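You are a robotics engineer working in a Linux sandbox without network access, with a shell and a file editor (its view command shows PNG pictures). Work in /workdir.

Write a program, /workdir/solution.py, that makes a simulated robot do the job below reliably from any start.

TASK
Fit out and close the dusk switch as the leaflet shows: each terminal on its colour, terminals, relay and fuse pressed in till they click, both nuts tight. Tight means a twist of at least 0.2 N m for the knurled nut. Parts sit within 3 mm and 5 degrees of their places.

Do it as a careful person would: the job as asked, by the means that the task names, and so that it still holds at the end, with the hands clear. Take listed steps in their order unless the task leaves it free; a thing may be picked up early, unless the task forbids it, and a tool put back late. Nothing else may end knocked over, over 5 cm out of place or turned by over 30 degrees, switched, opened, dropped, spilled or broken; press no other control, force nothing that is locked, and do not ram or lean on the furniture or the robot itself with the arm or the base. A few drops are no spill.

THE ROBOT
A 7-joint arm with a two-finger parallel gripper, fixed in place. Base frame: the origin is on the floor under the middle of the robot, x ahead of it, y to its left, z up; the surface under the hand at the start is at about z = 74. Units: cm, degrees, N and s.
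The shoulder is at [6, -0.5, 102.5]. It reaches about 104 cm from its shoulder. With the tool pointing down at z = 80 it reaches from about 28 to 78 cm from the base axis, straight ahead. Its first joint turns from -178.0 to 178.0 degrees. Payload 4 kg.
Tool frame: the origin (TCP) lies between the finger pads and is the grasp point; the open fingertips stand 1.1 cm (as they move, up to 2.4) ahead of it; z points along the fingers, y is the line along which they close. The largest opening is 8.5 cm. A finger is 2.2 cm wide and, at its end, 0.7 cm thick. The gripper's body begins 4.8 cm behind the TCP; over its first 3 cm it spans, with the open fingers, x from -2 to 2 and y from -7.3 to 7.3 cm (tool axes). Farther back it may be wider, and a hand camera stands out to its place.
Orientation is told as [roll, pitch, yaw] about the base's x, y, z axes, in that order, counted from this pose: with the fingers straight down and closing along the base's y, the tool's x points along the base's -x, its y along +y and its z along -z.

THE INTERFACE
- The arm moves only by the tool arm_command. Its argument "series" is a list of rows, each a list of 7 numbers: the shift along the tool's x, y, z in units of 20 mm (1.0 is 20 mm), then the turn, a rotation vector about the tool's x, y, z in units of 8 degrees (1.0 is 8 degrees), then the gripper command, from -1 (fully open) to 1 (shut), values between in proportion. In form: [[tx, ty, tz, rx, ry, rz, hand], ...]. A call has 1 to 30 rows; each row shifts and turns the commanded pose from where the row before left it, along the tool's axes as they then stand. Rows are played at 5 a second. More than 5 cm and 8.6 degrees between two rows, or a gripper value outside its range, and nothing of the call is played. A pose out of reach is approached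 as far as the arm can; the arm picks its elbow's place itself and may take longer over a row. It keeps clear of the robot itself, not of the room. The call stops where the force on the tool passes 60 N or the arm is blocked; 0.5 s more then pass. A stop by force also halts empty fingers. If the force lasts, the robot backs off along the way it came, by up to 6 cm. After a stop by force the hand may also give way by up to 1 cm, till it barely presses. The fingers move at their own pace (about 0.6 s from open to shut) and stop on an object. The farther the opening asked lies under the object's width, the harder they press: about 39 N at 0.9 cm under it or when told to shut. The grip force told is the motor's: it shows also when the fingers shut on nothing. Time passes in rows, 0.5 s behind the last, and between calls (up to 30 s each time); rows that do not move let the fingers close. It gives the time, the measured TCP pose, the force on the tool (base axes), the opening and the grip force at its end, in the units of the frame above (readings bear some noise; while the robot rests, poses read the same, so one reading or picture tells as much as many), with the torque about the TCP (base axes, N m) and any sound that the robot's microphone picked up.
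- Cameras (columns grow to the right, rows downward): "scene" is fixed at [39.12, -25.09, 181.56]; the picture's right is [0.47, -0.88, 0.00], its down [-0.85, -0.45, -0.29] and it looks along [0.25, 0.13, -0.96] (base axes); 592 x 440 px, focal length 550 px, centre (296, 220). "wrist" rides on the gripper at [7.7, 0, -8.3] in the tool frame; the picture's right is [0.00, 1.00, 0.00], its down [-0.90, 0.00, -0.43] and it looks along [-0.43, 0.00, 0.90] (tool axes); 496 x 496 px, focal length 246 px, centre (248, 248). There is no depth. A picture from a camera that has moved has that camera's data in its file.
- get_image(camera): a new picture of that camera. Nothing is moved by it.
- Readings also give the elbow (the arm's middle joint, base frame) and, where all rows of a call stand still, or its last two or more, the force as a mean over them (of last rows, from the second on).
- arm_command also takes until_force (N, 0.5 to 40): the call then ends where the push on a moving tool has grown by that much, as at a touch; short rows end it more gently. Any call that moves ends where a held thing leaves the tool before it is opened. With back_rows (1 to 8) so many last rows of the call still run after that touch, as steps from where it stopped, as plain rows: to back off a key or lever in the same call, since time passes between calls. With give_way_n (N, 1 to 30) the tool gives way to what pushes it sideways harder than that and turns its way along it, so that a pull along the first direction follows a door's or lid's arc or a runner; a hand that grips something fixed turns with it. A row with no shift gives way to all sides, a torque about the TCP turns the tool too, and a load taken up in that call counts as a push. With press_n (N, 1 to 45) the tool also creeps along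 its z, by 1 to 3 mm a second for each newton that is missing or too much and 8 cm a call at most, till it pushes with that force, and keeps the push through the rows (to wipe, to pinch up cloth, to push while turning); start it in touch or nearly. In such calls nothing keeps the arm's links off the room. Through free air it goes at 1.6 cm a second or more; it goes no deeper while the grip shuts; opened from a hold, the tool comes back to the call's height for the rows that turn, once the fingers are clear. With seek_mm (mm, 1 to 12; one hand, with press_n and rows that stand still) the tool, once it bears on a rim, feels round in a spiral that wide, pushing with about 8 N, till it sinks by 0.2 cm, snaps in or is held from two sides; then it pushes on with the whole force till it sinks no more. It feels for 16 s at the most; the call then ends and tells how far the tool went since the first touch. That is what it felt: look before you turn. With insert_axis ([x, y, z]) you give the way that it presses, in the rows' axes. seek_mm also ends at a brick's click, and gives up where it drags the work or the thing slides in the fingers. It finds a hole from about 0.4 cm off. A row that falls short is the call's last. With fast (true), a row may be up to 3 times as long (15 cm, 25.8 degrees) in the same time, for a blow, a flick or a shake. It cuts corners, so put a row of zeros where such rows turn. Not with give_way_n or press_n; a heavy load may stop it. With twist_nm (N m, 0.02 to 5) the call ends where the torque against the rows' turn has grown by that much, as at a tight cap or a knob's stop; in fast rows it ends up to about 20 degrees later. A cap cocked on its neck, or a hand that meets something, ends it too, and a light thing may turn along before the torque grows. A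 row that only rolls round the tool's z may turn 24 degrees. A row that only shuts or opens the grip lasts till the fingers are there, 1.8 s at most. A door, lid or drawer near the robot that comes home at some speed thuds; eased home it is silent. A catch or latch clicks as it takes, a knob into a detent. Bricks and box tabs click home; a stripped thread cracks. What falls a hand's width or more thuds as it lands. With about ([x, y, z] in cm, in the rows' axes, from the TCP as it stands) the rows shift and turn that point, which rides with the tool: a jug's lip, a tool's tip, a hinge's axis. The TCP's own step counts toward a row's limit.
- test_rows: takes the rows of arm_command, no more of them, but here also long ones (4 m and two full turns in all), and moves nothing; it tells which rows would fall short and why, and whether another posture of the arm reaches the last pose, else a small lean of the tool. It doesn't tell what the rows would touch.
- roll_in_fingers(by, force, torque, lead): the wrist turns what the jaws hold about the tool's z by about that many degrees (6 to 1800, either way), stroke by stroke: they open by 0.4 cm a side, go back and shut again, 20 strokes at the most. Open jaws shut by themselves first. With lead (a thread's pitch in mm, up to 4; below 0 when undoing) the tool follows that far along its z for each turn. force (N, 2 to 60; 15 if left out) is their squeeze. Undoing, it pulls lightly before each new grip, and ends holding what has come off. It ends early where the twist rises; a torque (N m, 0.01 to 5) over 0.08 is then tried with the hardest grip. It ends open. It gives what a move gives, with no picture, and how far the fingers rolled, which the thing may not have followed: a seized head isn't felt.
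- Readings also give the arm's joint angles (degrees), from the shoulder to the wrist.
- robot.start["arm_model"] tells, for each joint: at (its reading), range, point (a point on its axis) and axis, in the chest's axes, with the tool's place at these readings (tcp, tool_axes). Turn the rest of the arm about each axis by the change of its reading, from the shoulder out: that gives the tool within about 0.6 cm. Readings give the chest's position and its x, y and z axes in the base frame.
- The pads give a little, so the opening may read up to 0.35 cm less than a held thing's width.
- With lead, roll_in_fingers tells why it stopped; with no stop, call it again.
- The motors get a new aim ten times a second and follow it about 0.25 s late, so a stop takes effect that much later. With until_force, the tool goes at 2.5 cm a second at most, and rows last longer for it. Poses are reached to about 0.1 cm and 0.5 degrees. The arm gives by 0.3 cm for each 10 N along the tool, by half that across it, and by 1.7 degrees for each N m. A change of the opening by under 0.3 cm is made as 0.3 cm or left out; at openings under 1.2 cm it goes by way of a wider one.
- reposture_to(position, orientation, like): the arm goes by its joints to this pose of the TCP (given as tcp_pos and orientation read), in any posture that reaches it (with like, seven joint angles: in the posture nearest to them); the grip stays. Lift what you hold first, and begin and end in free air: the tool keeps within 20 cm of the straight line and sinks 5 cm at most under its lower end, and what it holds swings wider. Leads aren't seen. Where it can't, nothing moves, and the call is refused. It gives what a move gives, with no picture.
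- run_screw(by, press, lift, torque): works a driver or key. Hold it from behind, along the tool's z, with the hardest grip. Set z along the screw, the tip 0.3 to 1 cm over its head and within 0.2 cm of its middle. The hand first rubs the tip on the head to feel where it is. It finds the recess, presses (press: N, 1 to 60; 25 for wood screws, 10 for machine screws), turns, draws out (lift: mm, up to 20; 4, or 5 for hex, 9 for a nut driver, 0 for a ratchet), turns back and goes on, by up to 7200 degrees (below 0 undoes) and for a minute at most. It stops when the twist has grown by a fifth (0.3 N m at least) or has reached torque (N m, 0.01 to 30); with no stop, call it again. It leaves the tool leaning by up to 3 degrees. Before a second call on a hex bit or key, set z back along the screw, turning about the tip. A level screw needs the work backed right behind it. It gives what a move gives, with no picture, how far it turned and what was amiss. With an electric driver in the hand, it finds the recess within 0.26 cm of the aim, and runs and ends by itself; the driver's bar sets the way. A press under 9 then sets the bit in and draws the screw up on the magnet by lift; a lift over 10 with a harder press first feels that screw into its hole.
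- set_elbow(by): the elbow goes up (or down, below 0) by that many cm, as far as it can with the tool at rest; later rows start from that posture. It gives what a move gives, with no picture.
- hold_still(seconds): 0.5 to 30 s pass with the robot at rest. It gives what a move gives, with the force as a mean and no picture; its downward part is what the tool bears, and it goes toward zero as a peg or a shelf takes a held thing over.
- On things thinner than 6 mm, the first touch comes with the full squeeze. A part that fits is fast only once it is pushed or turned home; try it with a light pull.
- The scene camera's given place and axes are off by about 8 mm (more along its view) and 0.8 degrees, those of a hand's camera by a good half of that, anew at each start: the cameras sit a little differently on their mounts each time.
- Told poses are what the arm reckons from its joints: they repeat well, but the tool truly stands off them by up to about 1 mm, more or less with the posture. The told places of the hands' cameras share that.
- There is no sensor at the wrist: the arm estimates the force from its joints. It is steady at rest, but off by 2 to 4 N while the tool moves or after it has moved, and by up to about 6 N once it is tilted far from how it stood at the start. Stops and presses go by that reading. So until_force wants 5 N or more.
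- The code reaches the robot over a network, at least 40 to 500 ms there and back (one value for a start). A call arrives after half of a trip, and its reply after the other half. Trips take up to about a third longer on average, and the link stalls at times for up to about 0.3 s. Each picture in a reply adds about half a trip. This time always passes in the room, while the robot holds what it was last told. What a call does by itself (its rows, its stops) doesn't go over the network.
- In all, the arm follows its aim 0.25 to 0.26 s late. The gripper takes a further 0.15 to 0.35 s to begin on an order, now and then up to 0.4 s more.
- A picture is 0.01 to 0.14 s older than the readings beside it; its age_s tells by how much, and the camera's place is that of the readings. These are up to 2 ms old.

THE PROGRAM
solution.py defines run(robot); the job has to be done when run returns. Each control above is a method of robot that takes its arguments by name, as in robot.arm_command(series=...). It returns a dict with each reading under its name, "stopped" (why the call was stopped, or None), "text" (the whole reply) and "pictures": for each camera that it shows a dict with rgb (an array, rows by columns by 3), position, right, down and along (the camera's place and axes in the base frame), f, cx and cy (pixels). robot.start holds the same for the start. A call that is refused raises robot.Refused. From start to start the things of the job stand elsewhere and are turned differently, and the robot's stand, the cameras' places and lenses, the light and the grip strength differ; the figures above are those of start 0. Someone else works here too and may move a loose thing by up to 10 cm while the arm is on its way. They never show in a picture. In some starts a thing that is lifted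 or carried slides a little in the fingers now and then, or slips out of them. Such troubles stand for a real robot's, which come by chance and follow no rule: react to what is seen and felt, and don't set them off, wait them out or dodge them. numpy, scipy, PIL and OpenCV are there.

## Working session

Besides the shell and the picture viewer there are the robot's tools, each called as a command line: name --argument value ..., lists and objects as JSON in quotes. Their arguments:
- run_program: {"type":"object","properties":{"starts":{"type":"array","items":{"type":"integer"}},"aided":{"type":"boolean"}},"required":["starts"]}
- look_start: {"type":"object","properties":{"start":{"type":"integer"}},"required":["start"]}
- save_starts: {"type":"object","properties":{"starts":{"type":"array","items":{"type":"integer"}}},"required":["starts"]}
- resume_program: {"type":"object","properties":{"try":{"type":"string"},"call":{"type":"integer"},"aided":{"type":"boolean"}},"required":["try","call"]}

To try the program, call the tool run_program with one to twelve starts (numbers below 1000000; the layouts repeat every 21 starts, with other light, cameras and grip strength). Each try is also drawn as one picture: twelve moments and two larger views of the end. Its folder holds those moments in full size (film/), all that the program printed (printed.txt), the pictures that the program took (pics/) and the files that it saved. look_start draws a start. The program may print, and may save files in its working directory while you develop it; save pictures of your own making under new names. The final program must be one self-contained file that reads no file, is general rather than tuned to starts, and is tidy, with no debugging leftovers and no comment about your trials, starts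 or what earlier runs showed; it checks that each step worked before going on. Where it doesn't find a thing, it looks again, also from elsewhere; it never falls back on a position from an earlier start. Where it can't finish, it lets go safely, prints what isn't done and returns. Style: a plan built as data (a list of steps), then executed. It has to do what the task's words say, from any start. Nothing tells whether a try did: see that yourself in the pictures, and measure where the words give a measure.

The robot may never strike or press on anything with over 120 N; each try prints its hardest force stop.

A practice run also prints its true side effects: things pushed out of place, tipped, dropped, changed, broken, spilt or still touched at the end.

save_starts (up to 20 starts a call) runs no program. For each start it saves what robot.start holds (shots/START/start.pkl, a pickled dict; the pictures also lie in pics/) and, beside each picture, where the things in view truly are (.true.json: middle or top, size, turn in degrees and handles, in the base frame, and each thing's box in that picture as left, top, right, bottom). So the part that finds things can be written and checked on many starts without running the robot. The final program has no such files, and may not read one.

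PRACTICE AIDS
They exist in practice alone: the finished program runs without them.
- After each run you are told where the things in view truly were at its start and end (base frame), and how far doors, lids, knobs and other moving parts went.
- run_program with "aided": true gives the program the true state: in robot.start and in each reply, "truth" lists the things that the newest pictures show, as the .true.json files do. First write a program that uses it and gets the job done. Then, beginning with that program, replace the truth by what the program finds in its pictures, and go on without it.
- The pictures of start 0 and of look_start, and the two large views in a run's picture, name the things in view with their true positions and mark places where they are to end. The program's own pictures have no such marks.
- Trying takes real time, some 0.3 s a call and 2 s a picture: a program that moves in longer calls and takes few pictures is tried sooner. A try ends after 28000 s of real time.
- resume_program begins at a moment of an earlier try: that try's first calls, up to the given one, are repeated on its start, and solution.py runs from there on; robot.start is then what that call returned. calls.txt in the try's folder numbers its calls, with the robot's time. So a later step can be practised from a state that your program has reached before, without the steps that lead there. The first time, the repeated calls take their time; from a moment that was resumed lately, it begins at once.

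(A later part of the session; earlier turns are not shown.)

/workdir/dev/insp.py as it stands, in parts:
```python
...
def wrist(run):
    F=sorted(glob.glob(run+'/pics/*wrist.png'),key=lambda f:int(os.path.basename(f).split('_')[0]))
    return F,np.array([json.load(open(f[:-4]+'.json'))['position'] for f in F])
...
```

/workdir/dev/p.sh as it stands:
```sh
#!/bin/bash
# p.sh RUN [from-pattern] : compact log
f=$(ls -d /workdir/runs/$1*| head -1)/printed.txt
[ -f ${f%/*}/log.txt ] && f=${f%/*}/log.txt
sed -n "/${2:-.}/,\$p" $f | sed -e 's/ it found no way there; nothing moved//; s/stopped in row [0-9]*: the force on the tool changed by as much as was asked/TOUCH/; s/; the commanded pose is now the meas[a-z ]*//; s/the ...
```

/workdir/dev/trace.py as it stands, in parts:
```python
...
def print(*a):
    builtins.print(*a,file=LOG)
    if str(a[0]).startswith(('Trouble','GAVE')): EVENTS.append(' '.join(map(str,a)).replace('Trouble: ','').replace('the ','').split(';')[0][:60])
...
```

```bash
cd /workdir; W=170 dev/p.sh 026_start19 "== fuse" | grep -v "^ #.*arm_ {'press" | head -90
```

```text
== fuse #916 clock 1804 cpu 86
#936 inspect first grommet m1.09/2 d[-0. 0.02 -0.01] lean0.0 true[0.01 -0.01 0.01] tilt0
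plan first grommet at[49.39 -51.09 75.89] lean0 w1.3/2.5/1.9 tilt 0>0 goal[57.48 -38.96 76.95] lean0 FINAL 2s
#948 sight first grommet d[0.02 -0.02 0.] ry-0.1 e0.70 true[0.06 0.07 0.04] tilt0/0
#951 sight first grommet d[-0.06 0.01 -0.] ry0.0 e0.67 true[0.06 -0.06 -0.03] tilt0/0 host d[-0.1 0.09 0.] -0.1 e0.89
#954 sight first grommet d[0.02 0.03 0.] ry-0.2 e0.65 true[0.05 -0.05 -0.] tilt1/0 host d[0.02 -0.03 -0.01] 0.0 e0.88
#960 sight first grommet d[0.01 -0. 0.] ry-0.1 e0.68 true[0.02 0.03 0.04] tilt0/0 host d[-0. -0. -0.01] -0.0 e0.88
#966 sight first grommet d[-0.01 -0.02 0.] ry0.0 e0.67 true[0.03 -0.03 0.02] tilt1/0 host d[0.02 0.05 0.01] -0.0 e0.87
 goal tool [57.46 -38.88 78.63]
 #969 arm_ {'until_force': 8} [57.49 -38.93 80.01] F [0. 4. -1.] w 1.24 TOUCH
 #972 arm_ [57.46 -38.94 78.44] F [0. 0. -1.] w 1.93 
 #973 arm_ [57.53 -38.87 84.01] F [0. 2. -1.] w 1.93 
#980 inspect first grommet m0.93/2 d[0.03 -0.01 -0.01] lean0.0 incase[6.79 0.04 2.96] yaw-0.1 true[0.05 0.01 0.03] tilt0
== first grommet #980 clock 1928 cpu 90
#1000 inspect second grommet m0.99/2 d[0. -0.01 -0.04] lean0.0 true[0.04 0.05 0.03] tilt0
plan second grommet at[60.36 -53.65 75.87] lean0 w2.4/3.6/3.6 tilt 15>15 goal[39. -29.36 74.98] lean0 1s
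#1013 sight second grommet d[-0.03 -0. -0.] ry-0.6 e0.71 true[-0.03 -0.01 -0.07] tilt0/1
#1017 sight second grommet d[0.05 0. 0.] ry-0.1 e0.78 true[0.03 0.07 -0.03] tilt1/0
#1030 inspect second grommet m1.16/2 d[-0.04 0.01 -0.02] lean0.0 true[0.05 0.03 -0.01] tilt0
plan second grommet at[38.95 -29.33 75.01] lean0 w1.3/2.5/1.7 tilt 0>0 goal[61.02 -25.8 76.99] lean0 FINAL 1s
#1044 sight second grommet d[0.04 0.02 0.] ry-0.0 e0.74 true[-0. -0.02 0.03] tilt0/0
 #1048 arm_ [60.61 -26.86 87.66] F [0. 3. -1.] w 2.72 heard: thud
DROP second grommet
Trouble: DROP second grommet
#1061 round: case support 0.86 [0.1 0.] missing ['second grommet']
#1071 identify black [27.6 2.4 74.9] no
#1080 identify black [29.2 -46. 74.9] no
#1089 identify black [32. -51.6 74.9] no
#1098 identify black [34. -44. 74.9] no
#1115 identify black [59.6 -26.4 77.2] second grommet lean0 true[0.02 0.1 0.01] tilt0
#1123 inspect second grommet m0.75/2 d[0.03 0.11 -0.04] lean5.2 incase[-5.78 -0.12 2.54] yaw-179.4 true[-0. -0. 0.04] tilt0
plan none: drag second grommet
 #1127 arm_ {'until_force': 6} [60.94 -27.37 80.2] F [5. 2. 0.] w 0.0 TOUCH
#1138 inspect second grommet m0.83/2 d[-0.42 0.35 -0.04] lean0.0 incase[-5.69 -0.11 2.52] yaw-179.7 true[-0.01 0.07 0.08] tilt0
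plan none: drag second grommet
 #1143 arm_ {'until_force': 6} [60.82 -27.36 80.18] F [2. 2. 1.] w 0.0 TOUCH
#1161 identify black [61.13 -27.17 76.52] second grommet lean0 true[0.01 0.05 0.02] tilt0
#1161 inspect second grommet m0.88/4 d[-0.54 0.33 0.06] lean0.0 incase[-5.71 -0.14 2.58] yaw-179.8 true[0.01 0.05 0.02] tilt0
plan none: drag second grommet
#1185 identify black [60.01 -27. 76.58] second grommet lean0 true[-0.03 0.04 0.01] tilt0
#1185 inspect second grommet m0.98/4 d[0.62 0.17 0.01] lean0.0 incase[-5.73 -0.1 2.59] yaw-179.7 true[-0.03 0.04 0.01] tilt0
plan none: drag second grommet
#1203 inspect second grommet m0.78/3 d[-0.25 0.36 -0.07] lean0.0 incase[-5.71 0.07 2.48] yaw-178.9 true[-0.21 0.1 0.08] tilt0
plan none: drag second grommet
 #1210 arm_ {'until_force': 6} [60.13 -27.51 80.16] F [3. 1. -0.] w 0.0 TOUCH
#1227 identify black [61.97 -27.21 76.52] second grommet lean0 true[-0.05 -0.02 0.04] tilt0
#1227 inspect second grommet m0.90/4 d[-0.91 0.33 0.04] lean0.0 incase[-5.8 0.3 2.52] yaw5.4 true[-0.05 -0.02 0.04] tilt0
plan none: drag second grommet
#1249 identify black [60.47 -27.03 76.56] second grommet lean0 true[0.03 -0.02 0.01] tilt0
#1249 inspect second grommet m0.90/4 d[0.6 0.15 0.03] lean0.0 incase[-5.79 0.32 2.55] yaw-174.7 true[0.03 -0.02 0.01] tilt0
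plan none: drag second grommet
 #1256 arm_ {'until_force': 6} [61.13 -26.44 80.16] F [1. 3. 3.] w 0.0 TOUCH
#1265 inspect second grommet m0.73/2 d[-0.01 0.17 0.36] lean0.0 incase[-5.93 -2.45 2.94] yaw179.3 true[2.65 -0.81 -0.35] tilt0
plan none: drag second grommet
Trouble: the second grommet can't be turned upright
#1283 round: case support 0.85 [0.06 0.07] missing []
#1300 identify black [58.05 -26.51 76.95] second grommet lean90 true[3.71 -0.97 2.21] tilt0
#1300 inspect second grommet m1.10/5 d[-0.76 0.69 -2.57] lean90.0 incase[-5.81 -3.51 0.38] yaw83.3 true[3.71 -0.97 2.21] tilt0
plan none: drag second grommet
Trouble: there is no way to grip the second grommet
#1311 round: case support 0.85 [0.08 0.01] missing []
#1359 identify black [57.29 -25.83 74.39] no
#1359 inspect second grommet GONE from [57.29 -25.83 74.39]
Trouble: the second grommet isn't where it was
#1370 round: case support 0.85 [0.06 0.01] missing ['second grommet']
#1379 identify black [31.6 -52. 74.9] no
#1388 identify black [32.4 -47.6 76.5] no
#1397 identify black [29.2 -46. 74.9] no
#1406 identify black [35.2 -43.2 76.5] no
#1416 identify black [78.8 -58. 76.5] no
#1428 identify black [79.6 -55.6 75.7] no
#1445 identify black [60.4 -26.4 77.2] second grommet lean0 true[0.02 0.08 0.01] tilt0
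#1452 inspect second grommet m0.90/2 d[0.02 0.07 0.01] lean0.0 incase[-5.8 0.33 2.56] yaw-174.5 true[-0. 0.01 -0.] tilt0
plan none: drag second grommet
 #1458 arm_ {'until_force': 6} [59.78 -26.89 80.19] F [1. 2. 0.] w 0.0 TOUCH
#1476 identify black [59. -26.81 76.6] second grommet lean0 true[-0.01 0. 0.01] tilt0
#1476 inspect second grommet m0.91/4 d[2.01 0. -0.01] lean0.0 incase[-5.81 0.34 2.55] yaw-175.7 true[-0.01 0. 0.01] tilt0
plan second grommet at[61.01 -26.8 76.59] lean0 w2.1/2.5/2.7 tilt 5>5 goal[39. -29.36 74.98] lean0 PINCH 35s
 hold 1.59 2.107699053455182 48.0
 hold 1.72 2.107699053455182 48.7
 #1487 repo [56.94 -27.58 88.9] F [2. 3. -1.] w 0.0 stopped: the held thing left the tool
Trouble: the arm didn't arrive: the held thing left the tool
#1528 round: case support 0.88 [0.05 0.02] missing ['second grommet']
#1538 identify black [26.4 3.6 74.9] no
#1547 identify black [29.2 -46.4 74.9] no
#1556 identify black [32.4 -50. 76.5] no
#1565 identify black [32. -52. 75.7] no
#1574 identify black [34. -41.6 74.9] no
#1598 round: case support 0.87 [0.04 0.01] missing ['second grommet']
#1607 identify black [25.2 -68.8 76.5] no
```

```bash
cd /workdir; W=170 dev/p.sh 026_start51 "DROP fuse" | head -70
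```

```text
DROP fuse
Trouble: DROP fuse
#944 round: case support 0.81 [0.06 0.14] missing ['fuse']
#961 identify green [66.8 -16.8 77.2] fuse lean128 true[-0.03 0.07 -0.11] tilt127
#968 inspect fuse m0.93/2 d[-0.02 0.02 -0.01] lean127.8 incase[4.68 -1.02 2.95] yaw-164.2 true[-0.02 0.05 -0.1] tilt127
plan none: drag fuse
#991 identify green [64.38 -17.58 76.99] fuse lean114 true[-0.03 0.01 -0.1] tilt113
#991 inspect fuse m0.88/4 d[2.71 0.75 0.1] lean113.6 incase[4.67 -0.99 3.05] yaw179.3 true[-0.03 0.01 -0.1] tilt113
plan none: drag fuse
#1012 identify green [65.36 -17.83 77.09] fuse lean90 true[-0.04 0.05 -0.14] tilt90
#1012 inspect fuse m0.95/4 d[1.28 0.49 0.24] lean90.0 incase[4.6 -1.67 3.29] yaw-179.9 true[-0.04 0.05 -0.14] tilt90
plan fuse at[66.64 -17.34 77.34] lean90 w3.4/3.8/4.0 tilt 0>0 goal[42. -22.3 74.42] lean90 PINCH 36s
 hold 0.0 3.3796454062068246 33.3
Trouble: the fuse isn't held as it should be
#1036 round: case support 0.78 [0.09 0.25] missing ['fuse']
#1057 identify green [66.8 -18. 78.] fuse lean89 true[-0.05 0.08 0.01] tilt90
#1066 inspect fuse m0.79/2 d[0. 0.02 -0.] lean87.7 incase[5.24 -1.99 2.86] yaw0.6 true[-0.05 0.06 0.02] tilt90
plan none: drag fuse
#1089 identify green [66.35 -16.92 76.9] fuse lean92 true[-0.03 0.01 -0.1] tilt90
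#1089 inspect fuse m0.86/4 d[0.56 -1.08 0.08] lean91.8 incase[5.23 -2.04 2.94] yaw-0.5 true[-0.03 0.01 -0.1] tilt90
plan none: drag fuse
#1119 identify green [66.61 -16.83 76.98] fuse lean90 true[0.01 0.02 -0.07] tilt90
#1119 inspect fuse m0.81/6 d[0.38 -1.07 -0.01] lean90.2 incase[5.23 -1.93 2.92] yaw0.1 true[0.01 0.02 -0.07] tilt90
plan none: drag fuse
#1150 identify green [66.68 -16.75 76.97] fuse lean90 true[-0.02 0.01 -0.04] tilt90
#1150 inspect fuse m0.84/6 d[0.44 -0.95 -0.02] lean90.0 incase[5.22 -1.69 2.9] yaw179.7 true[-0.02 0.01 -0.04] tilt90
plan none: drag fuse
#1179 identify green [65.7 -16.28 76.94] fuse lean90 true[-0.02 0.04 -0.02] tilt90
#1179 inspect fuse m0.85/6 d[1.41 -1.44 -0.02] lean90.2 incase[5.23 -1.71 2.88] yaw179.5 true[-0.02 0.04 -0.02] tilt90
plan none: drag fuse
 #1187 arm_ {'until_force': 6} [66.87 -18.17 80.55] F [1. 0. 1.] w 0.0 TOUCH
#1211 identify green [65.7 -16.31 76.92] fuse lean91 true[-0.01 0.04 -0.05] tilt90
#1211 inspect fuse m0.85/6 d[1.41 -1.42 0.03] lean90.9 incase[5.23 -1.71 2.9] yaw179.0 true[-0.01 0.04 -0.05] tilt90
plan none: drag fuse
 #1216 arm_ {'until_force': 6} [66.59 -17.6 80.54] F [2. 1. 0.] w 0.0 TOUCH
#1239 identify green [66.51 -16.69 76.94] fuse lean91 true[-0. 0.06 -0.09] tilt90
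#1239 inspect fuse m0.83/6 d[0.59 -1.06 0.04] lean91.5 incase[5.23 -1.74 2.94] yaw-0.4 true[-0. 0.06 -0.09] tilt90
plan none: drag fuse
#1264 identify green [65.68 -16.33 76.98] fuse lean91 true[-0.03 0.01 -0.09] tilt90
#1264 inspect fuse m0.86/4 d[1.45 -1.37 0.] lean91.2 incase[5.23 -1.68 2.94] yaw-0.5 true[-0.03 0.01 -0.09] tilt90
plan none: drag fuse
Trouble: the fuse can't be turned upright
#1286 round: case support 0.77 [0.08 0.12] missing []
#1307 identify green [66.97 -17.12 76.98] fuse lean92 true[-0.08 0.01 -0.08] tilt90
#1307 inspect fuse m0.83/6 d[0.2 -0.57 -0.02] lean91.9 incase[5.26 -1.64 2.92] yaw-1.0 true[-0.08 0.01 -0.08] tilt90
plan none: drag fuse
 #1313 arm_ {'until_force': 6} [66.42 -18.15 80.56] F [1. 1. 1.] w 0.0 TOUCH
#1337 identify green [65.76 -16.27 76.96] fuse lean91 true[-0.05 0.01 -0.06] tilt90
#1337 inspect fuse m0.86/6 d[1.38 -1.42 -0.01] lean91.2 incase[5.24 -1.67 2.9] yaw-1.2 true[-0.05 0.01 -0.06] tilt90
plan none: drag fuse
 #1342 arm_ {'until_force': 6} [65.97 -17.04 80.61] F [0. 1. 0.] w 0.0 TOUCH
#1366 identify green [65.73 -16.28 76.95] fuse lean91 true[-0.03 0. -0.03] tilt90
#1366 inspect fuse m0.85/6 d[1.41 -1.41 -0.02] lean90.7 incase[5.23 -1.67 2.88] yaw178.7 true[-0.03 0. -0.03] tilt90
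plan none: drag fuse
 #1374 arm_ {'until_force': 6} [66.43 -17.7 80.57] F [-0. 0. 2.] w 0.0 TOUCH
#1391 identify green [65.72 -16.28 76.93] fuse lean91 true[-0.02 0.02 -0.11] tilt90
#1391 inspect fuse m0.86/4 d[1.39 -1.43 0.07] lean91.3 incase[5.22 -1.7 2.95] yaw179.4 true[-0.02 0.02 -0.11] tilt90
plan none: drag fuse
 #1396 arm_ {'until_force': 6} [66.51 -17.21 80.58] F [-0. 1. 2.] w 0.0 TOUCH
#1418 identify green [66.51 -16.67 77.] fuse lean91 true[-0.04 0.06 -0.09] tilt90
#1418 inspect fuse m0.82/6 d[0.52 -1.17 -0.02] lean91.2 incase[5.24 -1.85 2.94] yaw179.9 true[-0.04 0.06 -0.09] tilt90
plan none: drag fuse
#1450 identify green [66.88 -17.26 76.98] fuse lean92 true[0.02 0.05 -0.09] tilt90
#1450 inspect fuse m0.83/6 d[0.09 -0.67 -0.01] lean92.3 incase[5.24 -1.96 2.93] yaw179.5 true[0.02 0.05 -0.09] tilt90
plan none: drag fuse
#1480 identify green [66.37 -16.89 76.97] fuse lean91 true[-0.05 0.06 -0.05] tilt90
#1480 inspect fuse m0.84/6 d[0.78 -0.75 -0.03] lean90.6 incase[5.22 -1.63 2.9] yaw178.9 true[-0.05 0.06 -0.05] tilt90
plan none: drag fuse
 #1486 arm_ {'until_force': 6} [66.05 -17.14 80.55] F [0. 1. 1.] w 0.0 TOUCH
#1503 identify green [65.74 -16.23 76.94] fuse lean91 true[-0.05 0.11 -0.06] tilt90
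```

```bash
cd /workdir; W=150 dev/p.sh 026_start19 "#1607" | grep -v "identify.* no$" | grep -v "^plan none" | grep -v "identify" | head -80; echo; W=150 dev/p.sh 026_start51 "#1503" | grep -E "limit|PINCH|hold|Trouble|FINAL|==" | head -30
```

```text
#1640 round: case support 0.85 [0.04 0.06] missing ['second grommet']
#1663 inspect second grommet m0.89/4 d[0.42 1.19 0.09] lean117.4 true[-11.69 30.75 1.98] tilt0
Trouble: there is no way to grip the second grommet
#1674 round: case support 0.88 [0.06 0.04] missing []
#1689 inspect second grommet m0.88/4 d[0.02 -0.02 -0.2] lean46.8 true[-11.71 30.77 2.18] tilt0
Trouble: there is no way to grip the second grommet
#1700 round: case support 0.88 [0.06 0.03] missing []
#1715 inspect second grommet m0.87/4 d[-0.22 -0.7 -0.] lean50.4 true[-11.48 31.47 2.18] tilt0
Trouble: there is no way to grip the second grommet
#1726 round: case support 0.86 [0.06 0.05] missing []
#1740 inspect second grommet m0.87/4 d[0.17 0.54 0.09] lean50.7 true[-11.65 30.93 2.1] tilt0
Trouble: there is no way to grip the second grommet
GAVE UP second grommet

Trouble: the fuse can't be turned upright
Trouble: the fuse can't be turned upright
Trouble: the fuse isn't where it was
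 #2086 arm_ {'press_n': 4} [66.15 -18.98 80.67] F [1. 1. -1.] w 0.0 stopped in row 2: the force on the tool passed its limit at 60 N (the readings are
Trouble: the fuse can't be turned upright
Trouble: the fuse can't be turned upright
 #2573 arm_ {'press_n': 4} [66.46 -18.33 80.25] F [-0. -1. 1.] w 0.96 stopped in row 2: the force on the tool passed its limit at 60 N (the readings a
Trouble: the fuse can't be turned upright
```

```bash
cd /workdir; W=190 dev/p.sh 026_start8 "DROP yellow" | head -32; echo; W=190 dev/p.sh 026_start11 | grep -E -i "limit|board|Trouble|host d.[-]?[1-9]" | head -20
```

```text
DROP yellowT
Trouble: DROP yellowT
#580 round: case support 0.85 [0.05 0.04] missing ['yellowT']
#589 identify yellow [81.2 -26. 76.5] no
#611 identify yellow [62.8 -0.8 78.] yellowT lean59 true[-0.01 -0. -0.05] tilt59
#619 inspect yellowT m0.99/2 d[-0.02 -0. 0.01] lean59.1 incase[0.1 1.18 3.58] yaw-170.3 true[0.01 -0. -0.06] tilt59
plan yellowT at[62.69 -0.9 77.56] lean59 w2.6/3.5/3.2 tilt 21>21 goal[48. 9.77 75.3] lean59 PINCH 3s
 #635 arm_ {'until_force': 7} [48.58 10.95 78.62] F [-1. -2. 1.] w 2.59 TOUCH
#646 inspect yellowT m0.87/3 d[-0.05 0.07 -0.46] lean71.6 true[-0.01 -0.05 -0.41] tilt90
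plan yellowT at[48.01 9.95 75.01] lean72 w2.6/3.8/3.8 tilt 9>65 goal[42. 0.77 75.5] lean0 1s
#658 sight yellowT d[0.09 0.01 0.67] ry-0.3 e0.45 true[0.03 -0.03 0.31] tilt90/73
#663 sight yellowT d[-0.09 0.01 -0.28] ry-16.9 e0.89 true[-0.01 0.04 -0.02] tilt17/17
 #666 arm_ [43.37 -1.26 77.58] F [4. -3. -2.] w 2.59 stopped in row 1: the force on the tool passed its limit at 68 N (the readings are from after the stop)
Trouble: the arm stopped on its way: stopped in row 1: the force on the tool passed its limit at 68 N (the readings are from after the stop)
#686 round: case support 0.88 [0.05 0.02] missing []
#692 inspect yellowT m1.21/2 d[-0.02 -0.02 -0.09] lean90.0 true[-0.03 0.04 -0.01] tilt90
plan yellowT at[45.03 3.76 74.61] lean90 w2.6/3.8/3.8 tilt 25>65 goal[42. 9.77 75.5] lean0 1s
#704 sight yellowT d[0.04 0.01 0.] ry0.3 e0.96 true[-0.04 -0.03 0.02] tilt90/90
#709 sight yellowT d[-0.06 -0.02 -0.] ry0.5 e0.84 true[0.03 0.06 0.07] tilt1/1
#723 inspect yellowT m1.18/2 d[0.07 0.03 0.02] lean0.0 true[-0.07 0.04 -0.02] tilt0
plan yellowT at[42.07 9.76 75.52] lean0 w2.6/3.8/3.8 tilt 0>0 goal[63.59 0. 77.08] lean0 FINAL 1s
#734 sight yellowT d[-0.02 0.01 0.] ry-0.2 e0.84 true[0.02 -0.03 -0.01] tilt0/0
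#737 sight yellowT d[0.02 0.02 0.] ry0.1 e0.75 true[-0.04 0.05 0.02] tilt1/0 host d[0.05 0.01 -0.01] 0.0 e0.87
#740 sight yellowT d[-0. 0.01 0.] ry0.1 e0.76 true[-0.08 -0.01 -0.01] tilt0/0 host d[0. -0. -0.01] -0.0 e0.85
#745 sight yellowT d[-0. 0.01 0.] ry0.4 e0.76 true[-0.05 -0.01 0.03] tilt0/0 host d[-0.01 -0. 0.01] 0.0 e0.83
 goal tool [63.01 0.21 80.06]
 #747 arm_ {'until_force': 8} [63.04 0.19 80.21] F [1. -2. 4.] w 2.59 
 #748 arm_ {'press_n': 14} [63.02 0.19 80.2] F [-1. -2. 14.] w 2.59 
 #749 arm_ {'press_n': 20} [63.06 0.22 80.19] F [-3. -2. 20.] w 2.59 
 #750 arm_ {'press_n': 25} [63.08 0.22 80.17] F [-4. -2. 24.] w 2.59 
 #751 arm_ {'press_n': 30} [63.05 0.2 79.93] F [-5. -2. 29.] w 2.59 heard: snap
 #752 arm_ {'press_n': 2} [63.07 0.18 79.93] F [3. -1. 3.] w 2.59 

Trouble: DROP blackT
Trouble: DROP relay
Trouble: DROP fuse
Trouble: DROP lid
Trouble: DROP first nut
Trouble: DROP second nut
```

```bash
cd /workdir; W=150 dev/p.sh 026_start19 "#1607" | head -12; python3 - <<'E'
import cv2,numpy as np
r='/workdir/runs/026_start19/'
ims=[cv2.imread(r+f) for f in ('in_1663.png','in_1715.png')]
import glob
f=sorted(glob.glob(r+'film/*'))[-2:]; print(f)
W=max(i.shape[1] for i in ims); top=np.vstack([np.pad(i,((0,0),(0,W-i.shape[1]),(0,0))) for i in ims])
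e=cv2.imread(f[-1]); e=cv2.resize(e,None,fx=W/e.shape[1],fy=W/e.shape[1])
cv2.imwrite('/tmp/m.png',np.vstack([top,e]))
E
```

```text
#1607 identify black [25.2 -68.8 76.5] no
#1640 round: case support 0.85 [0.04 0.06] missing ['second grommet']
#1649 identify black [59.2 -68. 76.5] second grommet lean53 true[-11.27 31.94 2.07] tilt0
#1663 identify black [62.67 -69.34 74.93] second grommet lean117 true[-11.69 30.75 1.98] tilt0
#1663 inspect second grommet m0.89/4 d[0.42 1.19 0.09] lean117.4 true[-11.69 30.75 1.98] tilt0
plan none: drag second grommet
Trouble: there is no way to grip the second grommet
#1674 round: case support 0.88 [0.06 0.04] missing []
#1689 identify black [63.09 -68.15 75.02] second grommet lean47 true[-11.71 30.77 2.18] tilt0
#1689 inspect second grommet m0.88/4 d[0.02 -0.02 -0.2] lean46.8 true[-11.71 30.77 2.18] tilt0
plan none: drag second grommet
Trouble: there is no way to grip the second grommet
['/workdir/runs/026_start19/film/10_3519s.png', '/workdir/runs/026_start19/film/11_4053s.png']
```

View /tmp/m.png

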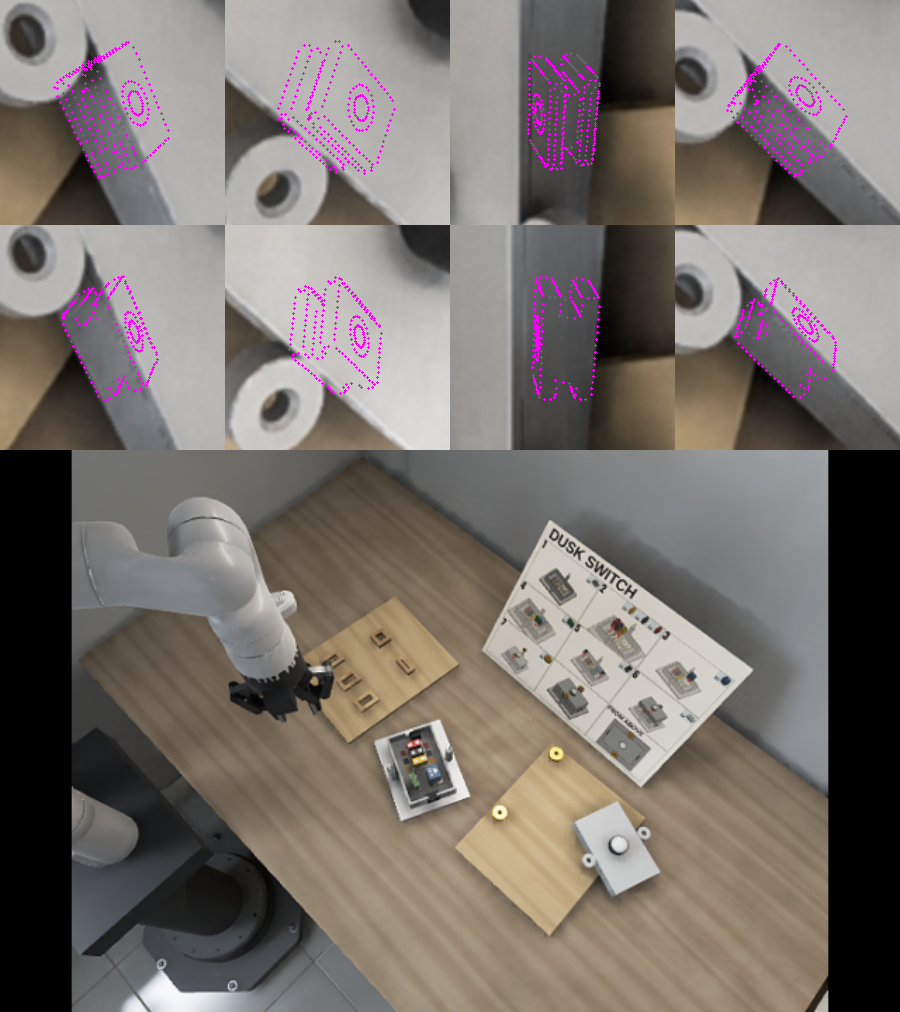

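```bash
cd /workdir/dev; cat > t19.py <<'E'
from insp import *
run='/workdir/runs/026_start19'
F,P=wrist(run); calls=[l.split() for l in open(run+'/calls.txt')]; G=[int(c[0]) for c in calls if c[-1]=='get_image']
print(len(F),len(G))
F=F[1:]; ims=[]
for f,g,p in zip(F,G,P[1:]):
    if (1576<g<1592 or 903<g<935) and np.linalg.norm(p[:2]-[59,-32])<16 and p[2]<100: ims.append(cv2.resize(cv2.imread(f)[0:380,60:440],None,fx=1.3,fy=1.3)); print(g,p)
while len(ims)%4: ims.append(ims[-1]*0)
cv2.imwrite('/tmp/m.png',np.vstack([np.hstack(ims[i:i+4]) for i in range(0,min(len(ims),12),4)]))
E
python3 t19.py
```

```text
398 397
906 [ 48.38 -32.38  90.04]
920 [ 48.23 -32.42  95.06]
923 [ 59.22 -24.18  96.33]
926 [ 63.08 -32.41  97.61]
929 [ 59.25 -40.66  96.35]
1577 [ 43.29 -31.28  95.09]
1580 [ 54.27 -23.13  96.33]
1583 [ 58.14 -31.34  97.62]
1586 [ 54.29 -39.54  96.36]
```

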